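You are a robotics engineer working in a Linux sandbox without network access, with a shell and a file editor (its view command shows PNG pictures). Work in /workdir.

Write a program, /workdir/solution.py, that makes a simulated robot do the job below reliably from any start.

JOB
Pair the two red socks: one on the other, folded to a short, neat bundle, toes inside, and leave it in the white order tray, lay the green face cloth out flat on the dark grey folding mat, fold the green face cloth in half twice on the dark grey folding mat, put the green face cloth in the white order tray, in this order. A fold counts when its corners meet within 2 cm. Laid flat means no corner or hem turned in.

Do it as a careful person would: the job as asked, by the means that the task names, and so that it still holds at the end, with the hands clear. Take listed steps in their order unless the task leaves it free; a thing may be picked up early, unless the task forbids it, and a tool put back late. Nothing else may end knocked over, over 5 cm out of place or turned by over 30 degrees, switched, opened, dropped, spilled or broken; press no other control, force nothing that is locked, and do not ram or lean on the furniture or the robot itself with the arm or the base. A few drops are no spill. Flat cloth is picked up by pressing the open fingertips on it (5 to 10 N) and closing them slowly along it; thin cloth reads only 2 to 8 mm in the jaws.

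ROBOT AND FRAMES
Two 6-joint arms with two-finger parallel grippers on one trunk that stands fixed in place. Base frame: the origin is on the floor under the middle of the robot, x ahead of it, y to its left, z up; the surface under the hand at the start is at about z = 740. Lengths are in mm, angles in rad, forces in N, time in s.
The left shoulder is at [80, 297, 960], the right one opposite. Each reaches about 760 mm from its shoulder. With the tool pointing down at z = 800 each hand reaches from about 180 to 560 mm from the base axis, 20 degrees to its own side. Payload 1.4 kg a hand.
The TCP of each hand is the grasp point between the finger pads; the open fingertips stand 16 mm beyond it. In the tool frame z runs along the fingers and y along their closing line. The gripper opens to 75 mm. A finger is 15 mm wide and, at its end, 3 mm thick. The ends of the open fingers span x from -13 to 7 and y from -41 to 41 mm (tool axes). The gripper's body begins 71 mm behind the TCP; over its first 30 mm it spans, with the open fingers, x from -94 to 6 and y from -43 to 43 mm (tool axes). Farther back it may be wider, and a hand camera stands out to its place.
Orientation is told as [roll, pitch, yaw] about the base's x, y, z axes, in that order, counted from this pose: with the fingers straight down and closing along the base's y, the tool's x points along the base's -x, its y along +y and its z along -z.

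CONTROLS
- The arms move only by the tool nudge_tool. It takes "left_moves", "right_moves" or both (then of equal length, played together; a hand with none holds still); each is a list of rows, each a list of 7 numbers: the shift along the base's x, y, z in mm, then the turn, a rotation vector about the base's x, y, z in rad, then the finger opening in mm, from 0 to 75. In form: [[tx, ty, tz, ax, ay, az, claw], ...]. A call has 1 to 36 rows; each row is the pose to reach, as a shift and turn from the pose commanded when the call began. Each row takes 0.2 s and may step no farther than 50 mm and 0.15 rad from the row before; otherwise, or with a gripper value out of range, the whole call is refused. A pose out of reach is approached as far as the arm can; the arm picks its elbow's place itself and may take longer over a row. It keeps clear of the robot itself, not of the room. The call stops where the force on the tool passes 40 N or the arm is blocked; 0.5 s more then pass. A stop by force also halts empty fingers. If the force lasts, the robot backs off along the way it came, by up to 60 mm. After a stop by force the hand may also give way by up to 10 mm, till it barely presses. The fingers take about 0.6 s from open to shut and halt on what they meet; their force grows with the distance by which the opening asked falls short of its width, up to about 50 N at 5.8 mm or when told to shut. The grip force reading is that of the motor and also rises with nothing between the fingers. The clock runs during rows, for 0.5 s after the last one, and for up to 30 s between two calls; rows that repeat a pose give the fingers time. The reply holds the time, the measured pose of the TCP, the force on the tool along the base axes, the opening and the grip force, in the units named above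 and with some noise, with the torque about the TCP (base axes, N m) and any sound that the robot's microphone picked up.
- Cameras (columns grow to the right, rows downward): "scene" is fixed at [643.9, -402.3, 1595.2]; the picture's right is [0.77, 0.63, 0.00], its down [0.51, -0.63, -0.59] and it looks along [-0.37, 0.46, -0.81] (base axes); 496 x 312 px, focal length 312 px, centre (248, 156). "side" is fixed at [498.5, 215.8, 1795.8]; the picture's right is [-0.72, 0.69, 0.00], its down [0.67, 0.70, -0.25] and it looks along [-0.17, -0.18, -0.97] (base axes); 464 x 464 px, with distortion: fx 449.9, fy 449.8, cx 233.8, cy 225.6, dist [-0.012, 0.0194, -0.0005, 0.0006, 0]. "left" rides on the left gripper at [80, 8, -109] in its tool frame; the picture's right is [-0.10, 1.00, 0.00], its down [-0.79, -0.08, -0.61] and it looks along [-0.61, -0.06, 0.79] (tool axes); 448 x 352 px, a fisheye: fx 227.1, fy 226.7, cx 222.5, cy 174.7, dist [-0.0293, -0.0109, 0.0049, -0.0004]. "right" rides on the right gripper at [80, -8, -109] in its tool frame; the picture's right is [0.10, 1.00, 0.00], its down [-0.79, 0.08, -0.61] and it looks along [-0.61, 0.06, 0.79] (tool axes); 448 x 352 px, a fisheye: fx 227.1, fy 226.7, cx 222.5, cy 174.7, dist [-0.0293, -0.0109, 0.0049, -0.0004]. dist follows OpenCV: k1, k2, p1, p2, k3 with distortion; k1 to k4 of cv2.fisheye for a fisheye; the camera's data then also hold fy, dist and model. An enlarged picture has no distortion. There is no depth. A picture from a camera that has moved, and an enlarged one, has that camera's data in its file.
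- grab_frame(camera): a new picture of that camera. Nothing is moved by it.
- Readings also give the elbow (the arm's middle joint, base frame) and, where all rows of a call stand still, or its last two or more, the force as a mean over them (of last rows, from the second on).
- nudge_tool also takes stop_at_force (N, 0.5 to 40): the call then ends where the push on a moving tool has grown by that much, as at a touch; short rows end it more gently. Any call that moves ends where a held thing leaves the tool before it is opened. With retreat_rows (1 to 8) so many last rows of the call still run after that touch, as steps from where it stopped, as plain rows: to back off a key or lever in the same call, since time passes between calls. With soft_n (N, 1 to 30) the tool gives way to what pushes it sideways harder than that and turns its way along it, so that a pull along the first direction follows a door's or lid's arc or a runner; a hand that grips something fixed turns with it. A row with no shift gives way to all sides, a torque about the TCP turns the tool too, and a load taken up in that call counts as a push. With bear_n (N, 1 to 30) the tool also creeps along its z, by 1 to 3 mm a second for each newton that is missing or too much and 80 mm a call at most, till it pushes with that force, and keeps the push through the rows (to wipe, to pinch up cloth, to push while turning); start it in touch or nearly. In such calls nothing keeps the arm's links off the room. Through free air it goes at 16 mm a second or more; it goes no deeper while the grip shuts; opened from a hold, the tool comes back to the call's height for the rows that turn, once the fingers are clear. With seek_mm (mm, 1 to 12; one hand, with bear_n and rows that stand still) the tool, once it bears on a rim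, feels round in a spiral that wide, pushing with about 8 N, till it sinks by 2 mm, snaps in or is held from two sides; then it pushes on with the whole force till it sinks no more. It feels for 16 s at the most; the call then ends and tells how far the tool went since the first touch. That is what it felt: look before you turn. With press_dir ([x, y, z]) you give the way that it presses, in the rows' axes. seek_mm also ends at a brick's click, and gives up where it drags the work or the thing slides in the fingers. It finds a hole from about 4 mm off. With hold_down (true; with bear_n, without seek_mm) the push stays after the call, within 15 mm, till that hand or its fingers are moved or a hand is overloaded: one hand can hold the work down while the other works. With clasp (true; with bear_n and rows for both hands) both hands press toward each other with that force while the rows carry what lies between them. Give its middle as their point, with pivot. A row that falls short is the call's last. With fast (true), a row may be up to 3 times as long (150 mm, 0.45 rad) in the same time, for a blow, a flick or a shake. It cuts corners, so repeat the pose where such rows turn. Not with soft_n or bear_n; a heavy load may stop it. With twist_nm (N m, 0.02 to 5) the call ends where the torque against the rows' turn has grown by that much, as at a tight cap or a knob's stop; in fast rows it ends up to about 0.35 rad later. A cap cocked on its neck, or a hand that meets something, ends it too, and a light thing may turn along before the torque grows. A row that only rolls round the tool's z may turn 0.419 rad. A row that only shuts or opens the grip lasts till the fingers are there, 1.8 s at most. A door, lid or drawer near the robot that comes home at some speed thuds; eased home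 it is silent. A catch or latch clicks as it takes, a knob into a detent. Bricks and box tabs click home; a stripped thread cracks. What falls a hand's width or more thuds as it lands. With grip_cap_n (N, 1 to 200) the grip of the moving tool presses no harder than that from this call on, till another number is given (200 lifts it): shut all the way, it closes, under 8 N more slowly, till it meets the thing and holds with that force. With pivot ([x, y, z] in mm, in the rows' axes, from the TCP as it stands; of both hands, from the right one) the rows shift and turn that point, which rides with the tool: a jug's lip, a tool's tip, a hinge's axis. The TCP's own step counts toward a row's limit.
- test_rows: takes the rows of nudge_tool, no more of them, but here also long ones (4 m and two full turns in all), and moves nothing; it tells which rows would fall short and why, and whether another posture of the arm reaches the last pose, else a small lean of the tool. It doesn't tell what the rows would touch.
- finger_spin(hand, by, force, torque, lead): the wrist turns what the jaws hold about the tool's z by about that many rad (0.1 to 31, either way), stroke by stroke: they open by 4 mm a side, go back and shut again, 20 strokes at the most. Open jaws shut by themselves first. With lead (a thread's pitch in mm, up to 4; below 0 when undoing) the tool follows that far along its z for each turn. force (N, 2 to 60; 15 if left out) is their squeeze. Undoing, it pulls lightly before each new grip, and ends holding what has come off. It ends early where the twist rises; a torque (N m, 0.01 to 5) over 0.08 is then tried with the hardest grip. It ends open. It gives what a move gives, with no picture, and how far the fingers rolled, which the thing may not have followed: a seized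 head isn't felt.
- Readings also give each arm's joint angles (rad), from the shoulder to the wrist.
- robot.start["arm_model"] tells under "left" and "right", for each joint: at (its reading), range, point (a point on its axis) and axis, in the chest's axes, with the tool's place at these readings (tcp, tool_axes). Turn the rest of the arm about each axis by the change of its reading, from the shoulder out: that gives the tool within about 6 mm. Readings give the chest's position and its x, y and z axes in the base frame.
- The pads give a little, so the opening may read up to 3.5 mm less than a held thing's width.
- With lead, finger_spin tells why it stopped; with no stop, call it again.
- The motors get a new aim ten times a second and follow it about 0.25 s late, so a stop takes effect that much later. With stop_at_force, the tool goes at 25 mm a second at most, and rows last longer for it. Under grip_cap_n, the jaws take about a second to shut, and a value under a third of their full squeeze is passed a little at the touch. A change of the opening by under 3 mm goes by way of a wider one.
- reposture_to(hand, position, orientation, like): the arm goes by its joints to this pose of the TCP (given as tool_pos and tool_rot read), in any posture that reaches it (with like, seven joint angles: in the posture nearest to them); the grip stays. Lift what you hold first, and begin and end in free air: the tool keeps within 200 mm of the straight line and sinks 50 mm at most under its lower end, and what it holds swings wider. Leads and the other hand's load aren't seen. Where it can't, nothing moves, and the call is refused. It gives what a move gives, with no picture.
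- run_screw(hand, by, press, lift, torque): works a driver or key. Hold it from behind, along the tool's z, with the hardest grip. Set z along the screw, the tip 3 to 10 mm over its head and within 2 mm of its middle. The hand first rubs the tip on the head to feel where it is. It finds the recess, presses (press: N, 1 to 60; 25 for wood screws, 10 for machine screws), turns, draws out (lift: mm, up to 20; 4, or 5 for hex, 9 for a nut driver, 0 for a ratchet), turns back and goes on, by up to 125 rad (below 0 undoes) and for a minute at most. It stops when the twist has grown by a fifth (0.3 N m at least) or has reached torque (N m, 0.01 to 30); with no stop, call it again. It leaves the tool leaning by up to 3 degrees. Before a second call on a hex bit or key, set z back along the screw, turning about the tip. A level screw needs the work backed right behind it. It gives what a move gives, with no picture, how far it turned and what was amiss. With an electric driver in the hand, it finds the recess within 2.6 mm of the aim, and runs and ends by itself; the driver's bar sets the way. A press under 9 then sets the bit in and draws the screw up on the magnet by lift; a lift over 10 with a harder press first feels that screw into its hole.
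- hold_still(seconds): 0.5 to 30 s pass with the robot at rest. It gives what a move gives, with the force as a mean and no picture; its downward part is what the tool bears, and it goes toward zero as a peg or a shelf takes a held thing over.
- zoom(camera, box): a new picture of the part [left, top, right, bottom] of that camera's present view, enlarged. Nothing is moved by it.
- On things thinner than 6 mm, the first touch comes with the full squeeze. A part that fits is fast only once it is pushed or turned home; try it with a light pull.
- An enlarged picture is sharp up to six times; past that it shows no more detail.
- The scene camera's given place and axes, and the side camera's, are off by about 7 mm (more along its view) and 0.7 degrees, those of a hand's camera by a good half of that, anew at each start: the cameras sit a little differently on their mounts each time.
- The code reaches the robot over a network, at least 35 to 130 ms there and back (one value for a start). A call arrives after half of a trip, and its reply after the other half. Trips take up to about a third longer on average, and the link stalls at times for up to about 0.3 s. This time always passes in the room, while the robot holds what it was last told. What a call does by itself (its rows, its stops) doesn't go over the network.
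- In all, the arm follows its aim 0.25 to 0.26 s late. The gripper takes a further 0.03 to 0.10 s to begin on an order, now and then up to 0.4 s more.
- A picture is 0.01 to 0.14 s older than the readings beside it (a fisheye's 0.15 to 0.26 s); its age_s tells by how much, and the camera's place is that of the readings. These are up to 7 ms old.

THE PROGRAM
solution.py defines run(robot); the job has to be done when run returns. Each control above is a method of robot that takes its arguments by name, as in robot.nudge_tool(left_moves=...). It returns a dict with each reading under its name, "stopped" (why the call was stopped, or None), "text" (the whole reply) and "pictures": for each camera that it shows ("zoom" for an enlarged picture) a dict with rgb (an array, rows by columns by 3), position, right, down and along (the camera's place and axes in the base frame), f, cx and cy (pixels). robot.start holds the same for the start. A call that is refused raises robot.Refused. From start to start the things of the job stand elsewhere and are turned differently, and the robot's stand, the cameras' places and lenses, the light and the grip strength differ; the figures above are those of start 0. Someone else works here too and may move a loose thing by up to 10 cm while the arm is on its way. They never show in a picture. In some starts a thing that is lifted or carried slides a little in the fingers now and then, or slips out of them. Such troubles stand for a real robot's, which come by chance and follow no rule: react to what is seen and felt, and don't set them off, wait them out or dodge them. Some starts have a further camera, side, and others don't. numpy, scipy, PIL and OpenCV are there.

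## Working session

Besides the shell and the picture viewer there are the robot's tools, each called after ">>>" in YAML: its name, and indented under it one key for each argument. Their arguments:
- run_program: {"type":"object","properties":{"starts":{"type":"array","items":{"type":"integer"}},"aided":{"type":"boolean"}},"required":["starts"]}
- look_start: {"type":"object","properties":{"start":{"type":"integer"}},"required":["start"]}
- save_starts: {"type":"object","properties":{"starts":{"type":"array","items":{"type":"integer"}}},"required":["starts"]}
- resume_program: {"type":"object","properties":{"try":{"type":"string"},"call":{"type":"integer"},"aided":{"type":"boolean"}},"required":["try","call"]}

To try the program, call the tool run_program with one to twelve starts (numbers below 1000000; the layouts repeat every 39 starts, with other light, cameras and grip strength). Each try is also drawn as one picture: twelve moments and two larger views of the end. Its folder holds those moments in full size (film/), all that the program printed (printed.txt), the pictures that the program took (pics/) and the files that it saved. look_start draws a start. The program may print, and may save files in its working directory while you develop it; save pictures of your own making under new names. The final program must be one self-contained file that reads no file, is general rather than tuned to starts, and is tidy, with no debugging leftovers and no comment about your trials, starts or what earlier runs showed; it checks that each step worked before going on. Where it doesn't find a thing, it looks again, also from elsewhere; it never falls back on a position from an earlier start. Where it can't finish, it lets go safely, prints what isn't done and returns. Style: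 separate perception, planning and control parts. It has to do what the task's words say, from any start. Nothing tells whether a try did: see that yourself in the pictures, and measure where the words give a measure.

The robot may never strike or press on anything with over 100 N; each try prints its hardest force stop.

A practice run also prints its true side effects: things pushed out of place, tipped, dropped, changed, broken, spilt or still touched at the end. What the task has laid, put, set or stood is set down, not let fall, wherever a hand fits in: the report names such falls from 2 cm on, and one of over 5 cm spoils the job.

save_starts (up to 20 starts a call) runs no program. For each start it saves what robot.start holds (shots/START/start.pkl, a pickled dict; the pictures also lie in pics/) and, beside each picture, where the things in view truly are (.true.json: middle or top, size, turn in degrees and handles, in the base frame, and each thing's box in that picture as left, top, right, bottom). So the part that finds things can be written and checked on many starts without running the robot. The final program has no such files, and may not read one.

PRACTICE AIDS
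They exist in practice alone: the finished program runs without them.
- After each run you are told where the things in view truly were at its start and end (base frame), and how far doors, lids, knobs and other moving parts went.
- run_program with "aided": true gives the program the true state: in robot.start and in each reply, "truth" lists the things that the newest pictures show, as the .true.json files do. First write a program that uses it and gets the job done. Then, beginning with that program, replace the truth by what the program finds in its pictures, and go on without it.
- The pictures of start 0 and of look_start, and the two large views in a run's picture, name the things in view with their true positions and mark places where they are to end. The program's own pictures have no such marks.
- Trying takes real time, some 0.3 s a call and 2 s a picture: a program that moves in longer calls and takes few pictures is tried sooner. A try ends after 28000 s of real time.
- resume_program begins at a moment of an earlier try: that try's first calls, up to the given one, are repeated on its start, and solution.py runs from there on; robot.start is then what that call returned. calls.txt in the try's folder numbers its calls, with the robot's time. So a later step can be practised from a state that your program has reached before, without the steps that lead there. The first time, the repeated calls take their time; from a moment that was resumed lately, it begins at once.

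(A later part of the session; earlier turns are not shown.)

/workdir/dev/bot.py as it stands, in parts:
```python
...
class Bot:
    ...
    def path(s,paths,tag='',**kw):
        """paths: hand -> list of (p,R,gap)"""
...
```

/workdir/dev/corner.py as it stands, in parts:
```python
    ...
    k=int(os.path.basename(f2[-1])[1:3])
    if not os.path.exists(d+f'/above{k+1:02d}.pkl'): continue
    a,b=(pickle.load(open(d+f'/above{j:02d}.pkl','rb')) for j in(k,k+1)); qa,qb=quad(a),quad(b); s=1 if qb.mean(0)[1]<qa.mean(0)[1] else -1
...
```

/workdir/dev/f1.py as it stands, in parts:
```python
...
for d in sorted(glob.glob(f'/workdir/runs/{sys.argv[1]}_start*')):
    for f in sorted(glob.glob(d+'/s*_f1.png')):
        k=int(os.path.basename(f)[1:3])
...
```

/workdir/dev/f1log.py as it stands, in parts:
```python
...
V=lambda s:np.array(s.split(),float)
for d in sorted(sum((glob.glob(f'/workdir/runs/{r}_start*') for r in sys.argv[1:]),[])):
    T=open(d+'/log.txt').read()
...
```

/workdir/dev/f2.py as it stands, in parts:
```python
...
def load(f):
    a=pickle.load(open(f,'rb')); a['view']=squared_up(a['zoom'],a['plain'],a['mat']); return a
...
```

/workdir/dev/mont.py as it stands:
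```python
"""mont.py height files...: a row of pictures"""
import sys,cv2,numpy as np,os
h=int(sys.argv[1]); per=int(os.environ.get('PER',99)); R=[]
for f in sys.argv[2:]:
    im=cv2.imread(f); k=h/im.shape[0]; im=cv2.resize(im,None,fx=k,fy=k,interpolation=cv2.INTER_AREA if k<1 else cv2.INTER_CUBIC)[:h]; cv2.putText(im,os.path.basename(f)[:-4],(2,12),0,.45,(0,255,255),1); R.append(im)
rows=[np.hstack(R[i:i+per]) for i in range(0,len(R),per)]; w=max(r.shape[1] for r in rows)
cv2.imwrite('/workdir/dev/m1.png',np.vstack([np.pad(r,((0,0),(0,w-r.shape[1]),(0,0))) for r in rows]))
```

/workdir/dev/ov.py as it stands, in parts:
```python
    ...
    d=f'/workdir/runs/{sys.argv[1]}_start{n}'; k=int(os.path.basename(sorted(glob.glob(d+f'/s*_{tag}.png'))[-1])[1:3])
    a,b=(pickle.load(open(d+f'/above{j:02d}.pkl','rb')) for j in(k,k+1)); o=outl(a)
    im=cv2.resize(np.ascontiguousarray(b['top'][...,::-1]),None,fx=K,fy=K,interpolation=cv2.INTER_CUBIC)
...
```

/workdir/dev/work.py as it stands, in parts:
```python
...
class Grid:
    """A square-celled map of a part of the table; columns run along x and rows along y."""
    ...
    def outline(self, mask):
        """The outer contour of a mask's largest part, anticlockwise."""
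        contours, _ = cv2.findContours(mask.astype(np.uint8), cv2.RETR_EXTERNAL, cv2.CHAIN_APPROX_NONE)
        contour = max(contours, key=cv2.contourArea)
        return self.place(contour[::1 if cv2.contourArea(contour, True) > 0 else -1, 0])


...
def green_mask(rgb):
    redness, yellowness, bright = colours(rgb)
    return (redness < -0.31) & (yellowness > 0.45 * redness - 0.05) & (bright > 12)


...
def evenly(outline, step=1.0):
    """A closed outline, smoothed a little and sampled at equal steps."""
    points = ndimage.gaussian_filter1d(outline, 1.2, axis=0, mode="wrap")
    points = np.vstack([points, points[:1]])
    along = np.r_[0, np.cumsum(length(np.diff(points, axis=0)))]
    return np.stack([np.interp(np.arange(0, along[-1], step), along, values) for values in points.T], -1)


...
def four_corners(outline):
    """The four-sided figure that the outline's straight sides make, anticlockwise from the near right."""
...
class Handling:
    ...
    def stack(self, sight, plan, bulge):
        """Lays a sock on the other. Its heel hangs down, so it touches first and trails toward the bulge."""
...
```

```bash
cd /workdir; grep -v "^#\|^drift\|^close_in" runs/053_start1095/log.txt | cut -c1-220 | head -60; ls runs/053_start1095 | head -80 | tr '\n' ' '
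```

```text
== LOOK 1 call 20 [a19.3 291x119 s313][a19.3 291x119 s312] at [290.4  82.5] tray [428. 368.]
== DO stack 1.3 l[320. 198.]y0l4>[470.4 178.1]y0 r[205. -12.]y-60l-28>[355.5 -31.6]y-55 edges l[320. 218.]>[470.5 198.1] r[188.1 -22.8]>[338.6 -42.5]
SETBACK stopped in row 5 (right hand): the held thing left the tool; the commanded pose is now the measured one
== LOOK 2 call 39 [a19.3 291x119 s312][a15.9 281x102 s294] at [440.5  62.7] tray [428. 368.]
== DO stack 1.8 l[314.7 193.4]y-5l4>[471.5 178.1]y-5 r[204.6 -13.1]y-35l-28>[358.2 -35. ]y-35 edges l[317.1 213.3]>[471.8 198.1] r[193.8 -29.9]>[346.1 -50.9]
== LOOK 3 call 58 [a25.3 331x133 s340] at [432.2  62.6] tray [428. 368.]
== ABOVE a25.4 336x132 at [432.5  62.4] off [ 0.3 -0.2]
== DO toe 0.0 l[336.2 -52.8]y-50l8>[455.7  95.9]y-25 edges l[312.8 -71.5]>[468.3 123.2]
SETBACK the fabric is not in the fingers
== LOOK 4 call 79 [a25.5 322x135 s332] at [431.7  62.5] tray [428. 368.]
== ABOVE a25.6 328x134 at [432.   62.5] off [0.3 0.1]
== DO spread 2.9 l[465.7 185.1]y-15l4>[227.8 191.9]y-15 edges l[468.4 204.9]>[227.8 211.9]
== LOOK 5 call 102 [a15.6 245x107 s248][a12.2 251x98 s271] at [226.1  84.3] tray [428. 368.]
== DO spread 3.9 l[247.8 183.1]y5l-12>[227.8 -28.1]y-160 edges l[249.  203.1]>[227.8 -48.1]
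== LOOK 6 call 122 [a26.5 248x218 s427] at [339.7  55.9] tray [428. 368.]
== DO spread 8.0 l[291.3 170.2]y10l0>[467.8 191.9]y0 edges l[287.6 189.8]>[467.8 211.9]
== LOOK 7 call 139 [a26.8 315x195 s356] at [437.2  62.5] tray [428. 368.]
== DO spread 3.4 l[475.  184.8]y-10l4>[227.8 191.9]y-15 edges l[475.7 204.7]>[227.8 211.9]
== LOOK 8 call 158 [a15.1 245x104 s245][a12.4 252x99 s276] at [219.5 101.7] tray [428. 368.]
== DO spread 2.8 l[332.5 -52.6]y-25l4>[407.8 191.9]y-135 edges l[317.1 -65.4]>[407.8 211.9]
SETBACK stopped in row 9 (left hand): the force on the tool passed its limit at 48 N (the readings are from after the stop); the commanded pose is now the measured one
== LOOK 9 call 176 [a15.1 244x104 s245][a11.9 241x104 s268] at [219.6 101.6] tray [428. 368.]
== DO spread 3.2 r[242.9 190.3]y130l32>[227.8 -28.1]y-15 edges r[254.4 206.6]>[227.8 -48.1]
== LOOK 10 call 195 [a13.0 210x82 s210][a11.9 240x104 s270] at [197.2  47.1] tray [428. 368.]
== DO spread 2.6 r[408.2 143.7]y0l40>[407.8 -28.1]y155 edges r[407.2 163.7]>[407.8 -48.1]
== LOOK 11 call 212 [a13.0 210x81 s210][a10.7 141x130 s227] at [197.2  47.2] tray [428. 368.]
== DO spread 3.5 l[220.5 -32.2]y-155l32>[227.8 191.9]y-10 edges l[225.5 -51.5]>[227.8 211.9]
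SETBACK left hand out of reach, approached as far as the arm can
== LOOK 12 call 223 [a12.8 206x80 s205][a10.7 141x130 s224] at [193.   52.6] tray [428. 368.]
== DO spread 3.7 l[213.2 -25.8]y-155l36>[227.8 191.9]y-10 edges l[217.8 -45.3]>[227.8 211.9]
SETBACK left hand out of reach, approached as far as the arm can
== LOOK 13 call 232 [a12.8 206x80 s205][a10.6 141x130 s224] at [193.   52.6] tray [428. 368.]
== DO spread 3.7 l[213.3 -25.7]y-155l36>[227.8 191.9]y-10 edges l[217.9 -45.2]>[227.8 211.9]
SETBACK left hand out of reach, approached as far as the arm can
== LOOK 14 call 242 [a12.8 206x80 s205][a10.7 141x130 s226] at [193.1  52.5] tray [428. 368.]
== DO spread 2.9 l[213.1 -25.9]y-155l36>[227.8 191.9]y-10 edges l[217.7 -45.3]>[227.8 211.9]
SETBACK left hand out of reach, approached as far as the arm can
== LOOK 15 call 252 [a12.8 206x80 s205][a10.7 141x130 s226] at [193.1  52.5] tray [428. 368.]
== DO spread 3.8 l[213.3 -25.8]y-155l36>[227.8 191.9]y-10 edges l[217.9 -45.2]>[227.8 211.9]
SETBACK left hand out of reach, approached as far as the arm can
== LOOK 16 call 262 [a12.8 206x80 s205][a10.6 141x130 s225] at [193.   52.5] tray [428. 368.]
== DO spread 3.1 l[213.5 -25.6]y-155l36>[227.8 191.9]y-10 edges l[218.3 -45. ]>[227.8 211.9]
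SETBACK left hand out of reach, approached as far as the arm can
== LOOK 17 call 272 [a12.8 206x80 s205][a10.6 141x130 s226] at [193.1  52.5] tray [428. 368.]
== DO spread 4.1 l[213.1 -25.9]y-155l36>[227.8 191.9]y-10 edges l[217.7 -45.3]>[227.8 211.9]
SETBACK left hand out of reach, approached as far as the arm can
== LOOK 18 call 282 [a12.8 206x80 s205][a10.6 141x130 s224] at [193.   52.5] tray [428. 368.]
== DO spread 3.6 l[213.2 -25.8]y-155l36>[227.8 191.9]y-10 edges l[217.9 -45.2]>[227.8 211.9]
SETBACK left hand out of reach, approached as far as the arm can
== LOOK 19 call 292 [a12.8 206x80 s205][a10.6 141x130 s225] at [193.   52.5] tray [428. 368.]
== DO spread 3.7 l[213.1 -25.8]y-155l36>[227.8 191.9]y-10 edges l[217.7 -45.3]>[227.8 211.9]
SETBACK left hand out of reach, approached as far as the arm can
== LOOK 20 call 302 [a12.8 206x80 s205][a10.7 141x130 s224] at [193.   52.5] tray [428. 368.]
== DO spread 3.3 l[213.5 -25.6]y-155l36>[227.8 191.9]y-10 edges l[218.2 -45. ]>[227.8 211.9]
SETBACK left hand out of reach, approached as far as the arm can
== LOOK 21 call 312 [a12.8 206x80 s205][a10.6 141x130 s224] at [193.   52.5] tray [428. 368.]
== DO spread 3.1 l[213.1 -25.9]y-155l36>[227.8 191.9]y-10 edges l[217.7 -45.3]>[227.8 211.9]
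SETBACK left hand out of reach, approached as far as the arm can
== LOOK 22 call 322 [a12.8 206x80 s205][a10.6 141x130 s226] at [193.   52.5] tray [428. 368.]
== DO spread 3.4 l[213.5 -25.6]y-155l36>[227.8 191.9]y-10 edges l[218.2 -45.1]>[227.8 211.9]
above03.pkl above04.pkl calls.txt film film.png log.txt look01.pkl look02.pkl look03.pkl look04.pkl look05.pkl look06.pkl look07.pkl look08.pkl look09.pkl look10.pkl look11.pkl look12.pkl look13.pkl look14.pkl look15.pkl look16.pkl look17.pkl look18.pkl look19.pkl look20.pkl look21.pkl look22.pkl look23.pkl look24.pkl pics printed.txt rec.pkl s01_stack.png s02_stack.png s03_toe.png s04_spread.png s05_spread.png s06_spread.png s07_spread.png s08_spread.png s09_spread.png s10_spread.png s11_spread.png s12_spread.png s13_spread.png s14_spread.png s15_spread.png s16_spread.png s17_spread.png s18_spread.png s19_spread.png s20_spread.png s21_spread.png s22_spread.png s23_spread.png s24_spread.png solution.py 
```

```bash
cd /workdir; PER=6 python3 dev/mont.py 250 runs/053_start1095/s0[1-9]_*.png runs/053_start1095/s1[0-2]_*.png; grep -n -A18 "== DO toe" runs/053_start1095/log.txt | cut -c1-200 | head -24; grep -A14 -m1 "== DO stack" runs/053_start1095/log.txt | cut -c1-220
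```

```text
49:== DO toe 0.0 l[336.2 -52.8]y-50l8>[455.7  95.9]y-25 edges l[312.8 -71.5]>[468.3 123.2]
50-#64 [101|435] nudge  L18 [325.3 -71.4 824. ] Fz=2.1 g=41.0/0
51-drift [ 1. -4.] 0.011
52-#66 [102|440] nudge  L3 [326.1 -75.7 774.1] Fz=1.9 g=41.0/0
53-#67 [103|443] nudge  L2 [321.8 -70.3 748.9] Fz=2.1 g=41.0/0
54-close_in l [ 4.9 -5.3 28.1] > [0.6 0.1 2.9]
55-#68 [104|453] nudge  L2 [321.3 -72.  744.7] Fz=9.0 g=40.9/0
56-#69 [106|481] nudge {'grip_cap_n': 200} L7 [333.9 -60.9 742.4] Fz=10.3 g=2.3/55
57-#70 [108|493] nudge {'grip_cap_n': 45} L2 [336.  -60.2 744.2] Fz=3.5 g=2.3/55
58-#71 [109|534] nudge  L3 [338.2 -57.5 761.6] Fz=-2.5 g=2.3/55
59-#72 [110|544] nudge  L1 [335.8 -61.  762.3] Fz=-2.3 g=2.3/55
60-close_in l [8.3 7.8 5.4] > [5.9 4.3 6.2]
61-#73 [111|556] nudge  L5 [327.8 -63.2 805.9] Fz=-2.2 g=30.5/0
62-#74 [116|562] nudge  L17 [264.2 496.9 941.1] Fz=-1.3 g=40.3/0
63-SETBACK the fabric is not in the fingers
64-#75 [117|563] nudge  L1 [263.6 496.4 941. ] Fz=-2.7 g=40.3/0 R1 [ 259.9 -494.6  937.2] Fz=-2.2 g=40.1/0
65-#76 [118|565] nudge  L4 [263.7 496.3 941.8] Fz=-0.5 g=40.3/0 R4 [ 259.9 -494.8  937.1] Fz=-1.2 g=40.1/0
66-== LOOK 4 call 79 [a25.5 322x135 s332] at [431.7  62.5] tray [428. 368.]
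67-#81 [124|578] nudge  L15 [447.5  58.  882.4] Fz=-1.3 g=40.3/0
== DO stack 1.3 l[320. 198.]y0l4>[470.4 178.1]y0 r[205. -12.]y-60l-28>[355.5 -31.6]y-55 edges l[320. 218.]>[470.5 198.1] r[188.1 -22.8]>[338.6 -42.5]
#22 [34|72] nudge  L16 [322.2 214.8 819.7] Fz=1.6 g=28.9/0 R16 [194.1 -21.2 816.6] Fz=1.8 g=29.2/0
drift [ 0. -3.] 0.003
drift [-2.  3.] 0.004
#25 [36|79] nudge  L3 [322.9 212.1 769.3] Fz=2.1 g=28.9/0 R3 [199.8 -16.2 767.2] Fz=2.2 g=29.2/0
#26 [37|81] nudge  L2 [320.4 209.9 743.6] Fz=3.1 g=28.9/0 R2 [198.4 -16.3 747.9] Fz=5.8 g=29.1/0
close_in l [ 2.9  2.6 25.4] > [ 0.4  0.4 -0.2] r [ 9.4  0.  21. ] > [ 7.9 -0.1  1.6]
#27 [38|88] nudge  L2 [317.6 210.  739.7] Fz=6.1 g=28.9/0 R2 [197.5 -16.7 747.2] Fz=10.5 g=29.2/0
#28 [40|109] nudge {'grip_cap_n': 200} L7 [311.8 191.7 739.9] Fz=7.2 g=2.2/34 R7 [208.5  -6.6 747. ] Fz=7.4 g=2.4/18
#29 [41|124] nudge {'grip_cap_n': 45} L2 [313.1 190.3 741.4] Fz=1.4 g=2.2/34 R2 [210.6  -5.  748.2] Fz=0.9 g=1.8/55
#30 [42|142] nudge  L3 [309.3 187.1 763.7] Fz=-3.0 g=2.2/34 R3 [210.3  -9.6 766. ] Fz=-6.4 g=1.8/55
#31 [44|159] nudge  L20 [341.2 179.5 830.3] Fz=0.4 g=2.2/34 R20 [236.7 -25.4 834.1] Fz=1.7 g=0.1/42 STOP stopped in row 5 (right hand): the held thing left the tool; the commanded pose is now the
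SETBACK stopped in row 5 (right hand): the held thing left the tool; the commanded pose is now the measured one
#32 [45|167] nudge  R1 [239.6 -23.1 834.5] Fz=0.5 g=40.0/0
#33 [49|189] nudge  R14 [ 260.7 -494.4  933.7] Fz=-2.0 g=40.0/0
```

View /workdir/dev/m1.png

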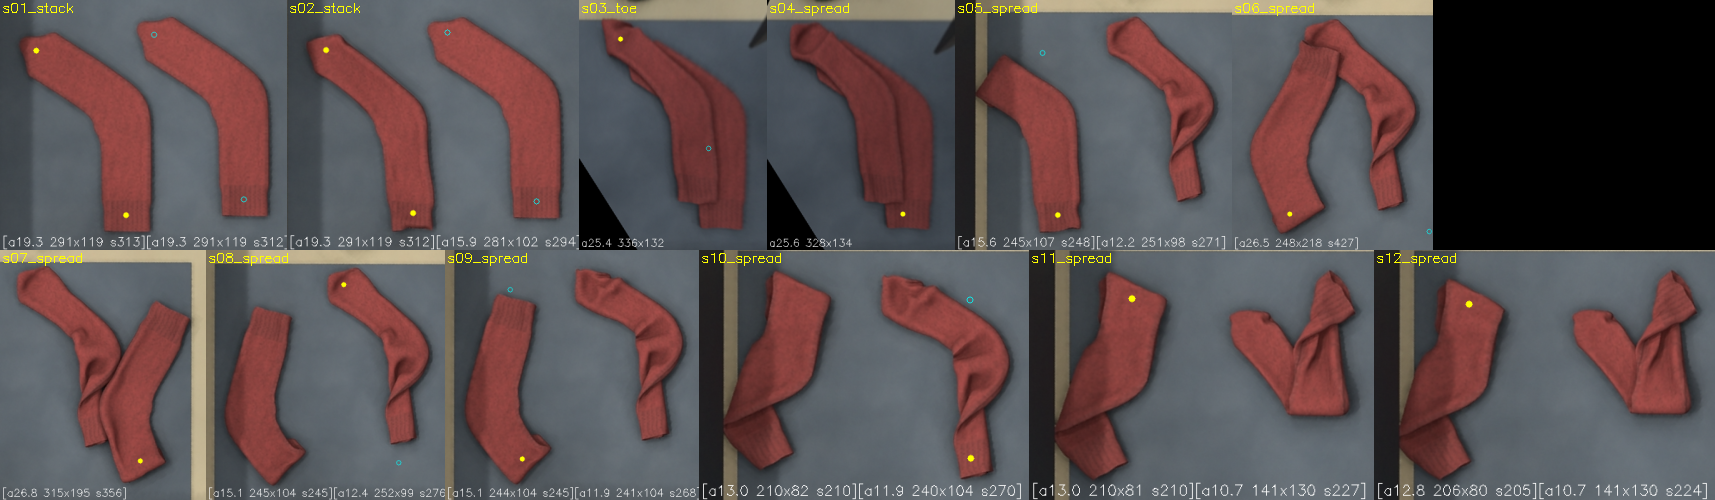

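```bash
cd /workdir; cat > dev/ov2.py <<'E'
"""ov2.py RUN...: near corners after f1 with the outline from before (left corner on top, right below)"""
import sys; sys.path.insert(0,'/workdir/dev')
from work import *
import pickle,glob,os
def outl(a):
    m=np.unpackbits(a['mask'])[:a['top'][...,0].size].reshape(a['top'].shape[:2])>0; g=Grid(a['low'],a['low']+np.array(m.shape[::-1])-.5,1.); return evenly(g.outline(m))
K=2.6; R=[]
for d in sorted(sum((glob.glob(f'/workdir/runs/{r}_start*') for r in sys.argv[1:]),[])):
  for f in sorted(glob.glob(d+'/s*_f1.png')):
    k=int(os.path.basename(f)[1:3])
    if not os.path.exists(d+f'/above{k+1:02d}.pkl'): continue
    a,b=(pickle.load(open(d+f'/above{j:02d}.pkl','rb')) for j in(k,k+1)); o=outl(a); q=four_corners(o); col=[]
    if np.ptp(outl(b)[:,0])>200: continue
    for c,s in((q[3],1),(q[0],-1)):
        U,V=np.meshgrid(np.arange(-16,36,1/K),np.arange(-18,24,1/K)); xy=(c+np.stack([U,-s*V],-1)-b['low']).astype(np.float32)
        im=cv2.remap(b['top'],xy[...,0],xy[...,1],cv2.INTER_CUBIC)[...,::-1].astype(np.float32); m=np.median(im[green_mask(im[...,::-1])],0)[1]
        im=np.ascontiguousarray(np.clip(150*(im/m)**1.5,0,255).astype(np.uint8))
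        for u in range(-10,31,10):
            for v in(-10,0,10): cv2.circle(im,(int((u+16)*K),int((v+18)*K)),2 if u==v==0 else 0,(0,0,255),-1)
        col.append(im)
    im=np.pad(np.vstack(col),((0,6),(0,4),(0,0))); cv2.putText(im,d.split('start')[-1],(3,10),0,.4,(0,255,255),1); R.append(im)
per=11
while len(R)%per: R.append(R[0]*0)
cv2.imwrite('/workdir/dev/m1.png',np.vstack([np.hstack(R[i:i+per]) for i in range(0,len(R),per)]))
E
python3 dev/ov2.py 044 053 && echo ok
```

```text
ok
```

View /workdir/dev/m1.png

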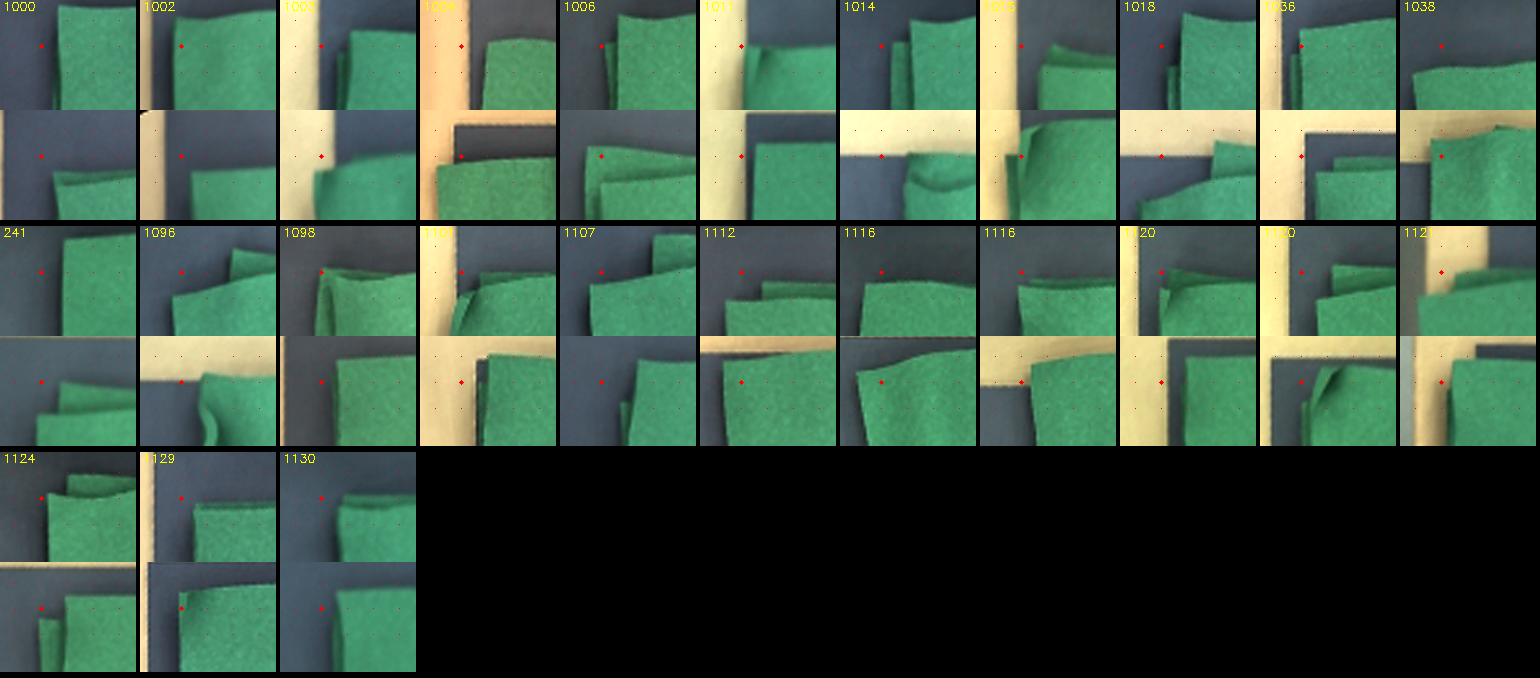

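```bash
cd /workdir; cat > dev/f1seq.py <<'E'
import sys,glob,re,pickle
import numpy as np
np.set_printoptions(precision=0,suppress=True,linewidth=200)
V=lambda s:np.array(s.split(),float)
for a in sys.argv[1:]:
    r,n,h=a.split(','); d=f'/workdir/runs/{r}_start{n}'; seg=open(d+'/log.txt').read().split('== DO f1')[-1].split('== LOOK')[0]; rec={x[0]:x for x in pickle.load(open(d+'/rec.pkl','rb'))}
    H={'L':'left','R':'right'}[h]; p=V(re.search(h.lower()+r'\[([^\]]*)\]y',seg)[1]); t=a
    for m in list(re.finditer(r'#(\d+) .* '+h+r'\d+ \[([^\]]*)\]',seg))[1:7]:
        x=rec[int(m[1])][3]; q=V(m[2])-[*p,742]; f=np.array(x[H+'_contact_force']); t+=f' | {q[0]:.0f},{q[1]:.0f},{q[2]:.0f} F{f[0]:.0f},{f[1]:.0f},{f[2]:.0f} g{x[H+"_finger_gap"]:.1f}'
    print(t)
E
python3 dev/f1seq.py 053,1096,L 053,1107,L 044,1018,R 053,1121,L 053,1112,L 053,1120,L 044,1015,L; echo; python3 dev/f1seq.py 053,1098,L 053,1129,L 053,1116,L 044,1014,L 044,1018,L 053,1124,R 053,1129,R 053,1107,R 053,1096,R
```

```text
053,1096,L | 20,-2,28 F-9,1,1 g32.7 | 22,-2,14 F-1,0,3 g32.7 | 16,-1,-1 F-10,2,6 g32.6 | 5,-2,-0 F8,-1,8 g2.7 | 6,-2,2 F7,-1,2 g2.7 | -3,-0,18 F-2,0,-3 g2.7
053,1107,L | 14,-0,26 F-8,2,0 g32.9 | 17,-2,6 F-9,2,2 g32.9 | 17,-3,-1 F-4,2,5 g32.9 | 10,-4,-0 F8,-1,7 g3.3 | 8,-4,2 F8,0,2 g2.7 | -1,-1,19 F-1,1,-2 g2.7
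044,1018,R | 15,-2,37 F-3,-1,2 g32.8 | 14,-2,5 F0,1,2 g32.8 | 15,-2,-0 F-7,-3,8 g32.8 | 5,7,0 F8,-0,9 g3.6 | 5,7,3 F8,2,3 g2.3 | 2,9,35 F-5,-3,-0 g2.5
053,1121,L | 6,12,27 F-8,2,1 g32.4 | 17,9,11 F-8,1,1 g32.4 | 15,11,-0 F-13,4,6 g32.3 | 11,1,0 F8,0,7 g2.5 | 9,-3,2 F11,-2,-1 g2.4 | 2,-3,17 F6,-2,-3 g2.4
053,1112,L | 13,7,29 F-10,3,1 g33.7 | 15,-2,5 F-13,6,1 g33.7 | 17,-3,0 F-0,1,7 g33.7 | 7,-14,5 F5,-1,8 g2.3 | 7,-16,8 F7,-1,2 g2.3 | 3,-17,33 F-6,3,0 g2.2
053,1120,L | 15,7,23 F-9,2,1 g32.7 | 22,6,18 F0,-0,3 g32.7 | 16,7,-0 F-10,2,6 g32.5 | 9,-1,1 F8,1,6 g2.8 | 8,-4,3 F9,0,0 g2.6 | 10,-8,28 F-8,2,-0 g2.6
044,1015,L | 16,7,37 F-2,2,0 g33.9 | 12,3,7 F-0,1,2 g33.9 | 11,3,0 F-9,4,9 g33.8 | 6,-8,1 F6,2,10 g2.7 | 5,-12,3 F6,-0,2 g2.0 | 2,-14,38 F-10,4,-0 g1.8

053,1098,L | 10,6,17 F-9,2,1 g33.7 | 23,-3,8 F-12,2,1 g33.7 | 20,-3,-0 F-9,2,5 g33.7 | 12,-3,1 F9,0,6 g5.4 | 7,-6,7 F7,-1,3 g2.4 | -6,0,11 F-1,-1,-3 g2.4
053,1129,L | 17,9,36 F0,0,2 g33.3 | 15,9,7 F0,0,1 g33.3 | 13,8,-2 F-9,2,9 g32.6 | 7,-1,-1 F7,1,9 g3.3 | 6,-4,1 F10,-1,1 g2.5 | -2,-4,17 F-2,2,-2 g2.1
053,1116,L | 15,3,27 F-9,3,-0 g32.5 | 28,-6,14 F-0,0,1 g32.5 | 23,-5,-1 F-8,4,6 g33.0 | 14,-9,-0 F8,-0,7 g4.2 | 12,-14,5 F5,0,2 g1.9 | 5,-15,26 F-4,2,-1 g1.9
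044,1014,L | 19,-3,32 F0,-1,2 g32.9 | 17,-4,3 F-0,-0,1 g32.9 | 16,-3,-1 F-4,0,8 g33.2 | 8,-0,0 F8,-0,10 g2.9 | 8,-0,2 F4,-2,4 g2.9 | -0,1,24 F-4,1,-2 g2.9
044,1018,L | 20,-2,33 F-1,1,2 g33.2 | 16,-2,4 F0,0,1 g33.2 | 17,-4,-2 F2,-1,8 g33.2 | 5,-1,-2 F7,-1,9 g2.9 | 5,-1,0 F8,-2,3 g3.0 | -1,2,24 F-5,2,-2 g3.0
053,1124,R | 17,-4,32 F-1,-1,1 g33.5 | 21,-2,10 F1,-1,2 g33.5 | 18,-2,0 F-10,-4,7 g33.9 | 8,6,1 F7,0,8 g2.5 | 3,10,3 F8,3,1 g2.1 | -8,9,13 F0,-0,-2 g2.1
053,1129,R | 10,-8,27 F-10,-1,1 g33.0 | 17,-7,8 F-10,-1,1 g33.0 | 15,-8,-2 F-11,-0,6 g33.1 | 10,-1,-2 F8,-1,7 g3.8 | 7,1,1 F10,0,0 g2.4 | -4,2,10 F2,-1,-3 g2.4
053,1107,R | 16,-4,33 F-1,-2,1 g33.3 | 18,2,11 F0,-1,2 g33.3 | 14,0,1 F-10,-4,9 g33.5 | 9,8,2 F9,-0,8 g2.6 | 6,11,4 F8,2,2 g2.1 | 2,12,35 F-5,-3,0 g2.1
053,1096,R | 12,-6,28 F-9,-4,0 g33.6 | 16,-2,6 F-12,-4,-0 g33.6 | 18,-1,-0 F-7,-4,7 g33.5 | 11,7,1 F9,1,7 g4.9 | 8,13,6 F6,1,1 g2.3 | 4,14,34 F-5,-3,-1 g2.2
```

```bash
cd /workdir; for n in 1120 1116 1107 1121 1098; do echo "--- $n"; grep -v "^#\|^drift\|^close_in\|^place\|^tray_sh" runs/053_start$n/log.txt | sed -e 's/edges.*//' -e 's/tray \[.*//' -e 's/call [0-9]* //' -e 's/== //' | cut -c1-125 | awk -v n=$n '{ if (n==1107 ? NR<=26 : NR>12) print }' | head -42; done
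```

```text
--- 1120
ABOVE a7.8 111x85 at [599.2 335.4] off [-0.8  1.2]
LOOK 6 258 171 188 147 t31 d5885 m-213 y39 at [ 518.9 -223.6] 
DO drag -0.7 l[ 462.5 -181.8]y-15l40>[419.9 109.1]y15 
SETBACK stopped in row 8 (left hand): the held thing left the tool; the commanded pose is now the measured one
LOOK 7 191 287 287 241 t20 d3616 m-203 y-40 at [ 471.6 -146.7] 
DO drag -1.2 l[381.9 -18.6]y-5l4>[432.1 111.8]y10 
LOOK 8 253 283 283 265 t26 d274 m-128 y-44 at [446.9 -62.8] 
ABOVE 258 288 288 267 t27 d167 at [448.4 -63.5] off [ 1.5 -0.8]
DO lay_out -1.1 l[320.4 -97.5]y-40l20>[326.9 144.9]y-90 r[ 462.6 -232.7]y-35l-4>[ 326.9 -101.1]y-70 
LOOK 9 274 279 276 276 t3 d0 m1 y-1 at [441.9  48.9] 
ABOVE 277 282 279 279 t3 d0 at [442.4  48.4] off [ 0.4 -0.5]
DO lay_out -2.4 l[327.8 174.3]y-95l4>[326.9 144.9]y-90 r[324.  -72.9]y90l16>[ 326.9 -101.1]y90 
LOOK 10 277 278 273 275 t5 d0 m-2 y-3 at [444.   16.5] 
ABOVE 280 282 277 278 t4 d0 at [445.2  16.7] off [1.1 0.2]
DO f1 1.8 l[564.6 135.3]y-65l32>[334.9 129.7]y-120 r[ 557.  -112.2]y70l32>[ 326.5 -105.5]y105 
LOOK 11 139 280 138 280 t5 d687 m6 y-1 at [379.5  16.5] 
ABOVE 140 289 140 285 t4 d201 at [380.5  16.2] off [ 1.  -0.3]
DO f2 0.5 r[381.3 137.4]y10l36>[380.5 -95. ]y-10 
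LOOK 12 138 135 144 151 t16 d1528 m3 y5 at [377.6 -52.7] 
ABOVE 139 141 143 155 t15 d990 at [379.2 -49.9] off [1.6 2.7]
DO spread -0.3 l[331.3   9.3]y-90l4>[319.9  21.9]y-90 
LOOK 13 154 130 150 145 t21 d2255 m55 y1 at [434.8   8.6] 
DO spread -0.2 r[394.5 -45.8]y100l4>[319.9  21.9]y90 
LOOK 14 322 147 289 14 t25 d1359 m12 y0 at [501.5  56.5] 
DO spread -0.2 r[364.   21.4]y60l8>[319.9  21.9]y90 
LOOK 15 312 144 213 166 t30 d2164 m7 y-11 at [517.8  32.7] 
DO spread 0.0 l[356.7  19.6]y-115l4>[319.9  21.9]y-90 
LOOK 16 292 148 214 124 t18 d2231 m28 y-16 at [530.9  28.7] 
DO spread -0.1 l[374.9  42.8]y-35l4>[319.9  21.9]y-90 
LOOK 17 235 154 324 104 t34 d2660 m20 y-15 at [528.2  -0.6] 
DO spread -0.3 l[381.1  25.2]y-90l4>[319.9  21.9]y-90 
LOOK 18 222 158 332 120 t17 d2915 m26 y-9 at [518.8 -15.5] 
DO lay_out 0.3 l[375.   27.7]y-80l20>[326.9 144.9]y-110 r[603.8 -65.9]y-15l32>[ 326.9 -101.1]y-70 
LOOK 19 159 275 284 305 t10 d48 m-68 y-33 at [386.2 -11.6] 
DO lay_out -2.1 l[515.9  35.8]y30l40>[326.9 144.9]y70 r[ 393.1 -175.4]y60l20>[ 326.9 -101.1]y90 
LOOK 20 278 278 278 277 t4 d21 m6 y2 at [451.2  20.7] 
ABOVE 281 281 282 281 t4 d8 at [452.5  20.6] off [ 1.3 -0.1]
DO f1 1.7 l[568.1 147.4]y-60l28>[333.8 126. ]y-115 r[572.9 -99. ]y65l36>[ 338.7 -109. ]y115 
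LOOK 21 140 282 135 281 t5 d1334 m11 y1 at [385.7  15.9] 
ABOVE 142 294 142 285 t5 d615 at [388.8  15.9] off [3.1 0.1]
DO f2 0.6 r[388.5 138.6]y10l40>[389.3 -96.3]y-10 
SETBACK the fabric is not in the fingers
--- 1116
ABOVE a9.1 113x99 at [485.6 228.4] off [ 0.9 -5.7]
LOOK 6 177 195 242 161 t26 d6146 m-188 y1 at [ 452.6 -278. ] 
DO drag -0.7 r[ 361.4 -258.8]y35l4>[375.7  46.4]y15 
LOOK 7 251 281 283 263 t31 d818 m-132 y-37 at [ 418.3 -118.3] 
ABOVE 256 286 286 264 t36 d757 at [ 419.9 -117.4] off [1.6 0.9]
DO lay_out -1.4 l[368.1  41.8]y-25l20>[277.7  80.8]y-80 r[574.4 -85.9]y-20l32>[ 277.7 -165.2]y-75 
LOOK 8 278 277 271 276 t5 d5 m8 y-2 at [384.9 -31. ] 
ABOVE 281 280 274 279 t6 d2 at [387.  -29.9] off [2.1 1.2]
DO f1 1.3 l[503.8  90.1]y-95l20>[281.1  82.3]y-85 r[ 500.  -158.3]y90l8>[ 267.9 -155.5]y85 
LOOK 9 139 279 138 281 t6 d805 m5 y-2 at [310.9 -35.4] 
ABOVE 142 291 146 285 t6 d64 at [314.3 -32.3] off [3.4 3.1]
DO f2 0.4 r[319.   88.8]y-5l12>[ 309.9 -147.3]y0 
SETBACK the fabric is not in the fingers
LOOK 10 142 276 135 277 t5 d543 m13 y-5 at [320.7 -12.1] 
ABOVE 146 293 141 285 t6 d117 at [322.6  -7.8] off [2.  4.3]
DO spread -0.0 l[ 369.6 -133.5]y-5l28>[270.7 -42.2]y-80 
LOOK 11 271 144 238 83 t30 d1004 m-1 y6 at [436.7 -12.2] 
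DO spread -0.1 l[310.7 -23.2]y-60l4>[270.7 -42.2]y-80 
LOOK 12 243 162 272 115 t27 d893 m3 y2 at [462.5 -61.6] 
DO lay_out 0.7 l[340.2 -39.7]y-65l20>[277.7  80.8]y-85 r[556.8 -98.2]y0l16>[ 277.7 -165.2]y-75 
LOOK 13 296 197 203 277 t55 d1837 m0 y13 at [328.1  -9.6] 
DO lay_out -0.7 l[289.5 121.6]y-90l0>[277.7  80.8]y-80 r[ 236.5 -113.2]y-70l-12>[ 277.7 -165.2]y-75 
LOOK 14 270 284 167 278 t17 d855 m-71 y33 at [343.7 -62.8] 
DO lay_out -2.0 l[337.   97.5]y-60l4>[277.7  80.8]y-80 r[ 472.5 -104.7]y120l8>[ 277.7 -165.2]y80 
LOOK 15 279 275 274 275 t5 d0 m-1 y0 at [404.9 -46. ] 
ABOVE 282 278 277 279 t3 d1 at [406.5 -45. ] off [1.6 1. ]
DO f1 0.8 l[520.2  78.1]y-85l28>[296.6  62.9]y-95 r[ 524.3 -168.2]y90l16>[ 291.4 -174.7]y90 
SETBACK stopped in row 2 (right hand): the force on the tool passed its limit at 40 N (the readings are from after the stop);
LOOK 16 276 275 272 276 t6 d1 m-1 y0 at [403.7 -46. ] 
ABOVE 280 278 275 278 t3 d4 at [405.4 -44.8] off [1.7 1.2]
DO f1 0.8 l[518.9  78.4]y-90l28>[296.7  62.9]y-90 r[ 521.6 -168. ]y90l16>[ 292.1 -175.3]y90 
LOOK 17 135 276 139 280 t5 d436 m-9 y2 at [338.3 -49.7] 
ABOVE 140 287 142 284 t3 d97 at [341.5 -48.9] off [3.2 0.8]
DO f2 0.1 r[339.3  71.6]y0l12>[ 344.4 -162.5]y0 
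LOOK 18 133 142 149 147 t9 d1528 m-15 y1 at [ 336.9 -122.5] 
ABOVE 141 149 146 154 t6 d866 at [ 340.4 -121. ] off [3.5 1.5]
DO draw_in 0.2 l[317.5 -88.4]y-5l4>[330.2 281.1]y-5 
LOOK 19 144 136 137 146 t9 d952 m-174 y3 at [336.2 249. ] 
ABOVE 147 143 145 153 t8 d380 at [341.1 244.5] off [ 5.  -4.5]
LOOK 20 [a8.8 112x98 s109] at [484.7 234.2] 
STORY 674s stack toe cuff stow drag lay_out f1 f2 !not in the spread spread lay_out lay_out lay_out f1 !stopped in row 2 (rig
--- 1107
LOOK 1 [a19.3 291x119 s313][a19.3 291x119 s313] at [343.3  79.8] 
DO stack 1.6 l[374.1 195.3]y0l4>[524.5 175.4]y0 r[257.8 -14.7]y-55l-8>[407.8 -34.7]y-55 
LOOK 2 [a20.6 291x120 s311] at [488.9  61.1] 
ABOVE a21.7 291x124 at [489.6  59.9] off [ 0.7 -1.2]
DO toe 0.1 l[417.8 -30.3]y-55l8>[505.8  65.2]y-30 
LOOK 3 [a13.9 205x91 s197] at [510.7  93.1] 
ABOVE a13.9 204x92 at [511.   92.5] off [ 0.3 -0.7]
DO cuff 0.2 l[516.  160.2]y0l8>[492.8  25.4]y-20 
LOOK 4 [a7.7 106x87 s113] at [500.8  46.9] 
ABOVE a7.6 106x86 at [500.   46.6] off [-0.8 -0.4]
DO stow 0.2 l[495.9  35.4]y-20l16>[574.4 383.2]y-80 
LOOK 5 [a13.5 175x106 s189] at [595.4 355.1] 
ABOVE a14.6 189x104 at [596.7 348.1] off [ 1.3 -7. ]
DO spread 2.2 l[554.4 399.2]y-100l-12>[340.7 -30.9]y30 
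LOOK 6 [a17.8 244x110 s245] at [334.   81.9] 
ABOVE a17.7 250x108 at [335.6  82.3] off [1.6 0.4]
DO spread 0.2 l[340.1 -15. ]y-150l0>[520.7 189.1]y5 
LOOK 7 [a20.5 256x129 s280] at [531.   76.2] 
ABOVE a21.4 260x139 at [533.5  78.7] off [2.5 2.5]
DO toe 0.2 l[531.7 181.8]y30l8>[546.6 114.4]y-10 
LOOK 8 [a19.0 218x132 s243] at [537.8  64.7] 
ABOVE a19.3 221x133 at [537.9  66.5] off [0.1 1.7]
DO cuff 0.0 l[487.7   7.6]y-50l12>[551.  152.9]y10 
LOOK 9 [a11.8 155x95 s181] at [561.  127.8] 
ABOVE a11.9 153x99 at [562. 126.] off [ 1.  -1.8]
DO spread 0.1 r[592.9  71.8]y35l40>[400.7 -30.9]y0 
--- 1121
ABOVE a8.4 123x86 at [599.4 246. ] off [ 5.4 -1.1]
LOOK 6 158 219 183 155 t27 d5587 m-215 y-18 at [ 496.9 -343.6] 
DO drag -0.9 r[ 556.3 -277.1]y-20l12>[403.   11.5]y15 
LOOK 7 190 287 154 269 t15 d5872 m-61 y26 at [ 420.2 -123.8] 
DO lay_out -1.9 l[434.1  25.8]y-70l16>[307.3  46.5]y-85 r[ 502.9 -205.9]y110l4>[ 307.2 -199.5]y90 
LOOK 8 176 281 292 288 t11 d2098 m-55 y-12 at [ 395.2 -120.6] 
DO lay_out -1.7 l[280.1   8.4]y-100l8>[307.3  46.5]y-95 r[ 321.5 -237.2]y90l8>[ 307.2 -199.5]y85 
LOOK 9 223 285 288 264 t27 d1631 m-53 y-12 at [ 387.2 -120.4] 
ABOVE 232 290 289 265 t36 d1660 at [ 389.3 -119.5] off [2.1 0.9]
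DO lay_out -1.7 l[279.7   1.5]y-95l8>[307.3  46.5]y-95 r[ 319.5 -239.4]y90l8>[ 307.2 -199.5]y85 
LOOK 10 231 284 292 263 t29 d1561 m-67 y-16 at [ 392.7 -128.6] 
ABOVE 232 289 296 267 t30 d1535 at [ 395.7 -127.5] off [3.  1.2]
DO lay_out -1.3 l[291.4   3.6]y-95l8>[307.3  46.5]y-90 r[ 318.2 -241. ]y90l8>[ 307.2 -199.5]y85 
LOOK 11 227 283 293 270 t25 d1581 m-64 y-16 at [ 393.  -123.9] 
ABOVE 228 288 297 274 t26 d1595 at [ 395.9 -122.8] off [3.  1.2]
DO lay_out -1.4 l[294.   11.6]y-95l8>[307.3  46.5]y-90 r[ 318.5 -236.6]y90l8>[ 307.2 -199.5]y85 
LOOK 12 235 282 282 268 t37 d1607 m-63 y-24 at [ 395.5 -110.2] 
ABOVE 235 284 284 272 t38 d1631 at [ 396.8 -109.4] off [1.4 0.8]
DO lay_out -1.5 l[304.5  39.3]y-25l12>[307.3  46.5]y-90 r[531.  -42.1]y-15l28>[ 307.2 -199.5]y-80 
LOOK 13 274 279 275 279 t4 d0 m-14 y-3 at [429.5 -84.8] 
ABOVE 277 282 278 282 t5 d0 at [431.6 -83.3] off [2.1 1.5]
DO lay_out -2.1 l[318.8  47.4]y-90l12>[300.6  47.4]y-85 r[ 312.1 -200.2]y80l12>[ 307.5 -198.5]y85 
LOOK 14 273 279 275 279 t4 d11 m-20 y-0 at [421.1 -77.8] 
ABOVE 277 282 278 283 t5 d51 at [422.5 -76.7] off [1.4 1.1]
DO f1 1.6 l[538.3  46. ]y-55l32>[304.5  34.1]y-125 r[ 539.4 -201.4]y80l20>[ 311.9 -206.2]y100 
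LOOK 15 136 283 141 288 t13 d505 m-27 y3 at [353.3 -80.5] 
ABOVE 136 290 147 292 t9 d93 at [353.9 -77. ] off [0.7 3.5]
DO f2 0.1 r[348.3  44.6]y0l8>[ 363.4 -195.3]y5 
LOOK 16 138 143 143 151 t6 d1567 m-19 y5 at [ 356.3 -153.3] 
ABOVE 140 145 139 156 t7 d949 at [ 357.  -149.4] off [0.6 4. ]
DO draw_in 0.1 l[ 331.9 -117.7]y0l4>[410. 250.]y0 
LOOK 17 147 142 132 142 t11 d1224 m-193 y-4 at [426.4 213.3] 
ABOVE 152 145 137 150 t16 d993 at [430.4 213.3] off [ 4.  -0.1]
LOOK 18 [a8.5 122x88 s126] at [594.  247.2] 
STORY 628s stack toe cuff stow drag lay_out lay_out lay_out lay_out lay_out lay_out lay_out f1 f2 draw_in OK
--- 1098
ABOVE a8.9 115x101 at [531.4 373.5] off [-0.5 -1.3]
LOOK 6 172 179 261 130 t28 d6515 m-181 y-2 at [ 484.5 -184.4] 
DO drag -0.4 l[ 356.  -140.8]y-95l24>[398.6 170.6]y15 
SETBACK the fabric is not where it was
LOOK 7 172 179 261 130 t28 d6489 m-181 y-2 at [ 484.5 -184.4] 
DO drag -0.3 l[ 356.1 -140.7]y-95l24>[398.6 170.6]y15 
SETBACK stopped in row 3 (left hand): the held thing left the tool; the commanded pose is now the measured one
LOOK 8 206 155 253 144 t42 d5993 m-186 y5 at [ 482.9 -179.9] 
DO drag -0.5 l[ 341.3 -150.5]y-75l20>[398.8 170.6]y15 
SETBACK stopped in row 8 (left hand): the held thing left the tool; the commanded pose is now the measured one
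LOOK 9 198 214 280 162 t19 d6738 m-212 y-18 at [ 461. -169.] 
DO drag -0.6 l[ 345.8 -112.4]y20l4>[405.4 172. ]y10 
LOOK 10 261 277 280 274 t15 d4 m-96 y-37 at [429.4  19.2] 
ABOVE 251 279 283 272 t16 d57 at [432.  16.] off [ 2.6 -3.2]
DO lay_out -1.5 l[298.5 -29.5]y-35l12>[300.7 204.9]y-85 r[ 464.  -148.1]y125l8>[301.3 -41.1]y80 
LOOK 11 277 280 278 275 t4 d161 m-12 y4 at [419.5 107.7] 
ABOVE 276 279 278 276 t6 d0 at [421.3 104.7] off [ 1.8 -3. ]
DO lay_out -2.4 l[300.6 214.4]y-80l8>[305.1 197.6]y-85 r[312.2 -27.9]y90l16>[295.7 -48.2]y85 
LOOK 12 280 280 273 273 t4 d71 m12 y-3 at [410.2  80.3] 
ABOVE 279 280 273 272 t4 d0 at [412.1  77.1] off [ 1.9 -3.2]
DO f1 1.2 l[527.7 196.5]y-90l16>[305.3 189.2]y-95 r[524.2 -50.3]y75l32>[293.1 -39.8]y100 
LOOK 13 140 296 136 275 t9 d1859 m11 y-3 at [343.1  84.9] 
ABOVE 138 289 139 278 t4 d624 at [345.5  77.9] off [ 2.3 -7. ]
DO f2 0.7 l[346.5 197.3]y0l4>[343.7 -41.4]y-5 
LOOK 14 138 150 155 153 t7 d3281 m9 y-6 at [338.3  25.2] 
ABOVE 145 138 143 152 t12 d1676 at [344.4  15.2] off [  6.  -10.1]
DO draw_in 0.1 l[323.6  46.7]y-5l4>[362.5 401.3]y0 
LOOK 15 139 157 142 153 t9 d2288 m-217 y0 at [378.9 382.9] 
ABOVE 150 142 142 148 t13 d753 at [388.9 360. ] off [ 10.1 -22.9]
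LOOK 16 [a10.1 144x91 s147] at [531.9 374.9] 
STORY 481s stack toe cuff stow drag !not where  drag !stopped in row 3 (left h drag !stopped in row 8 (left h drag lay_out la
```

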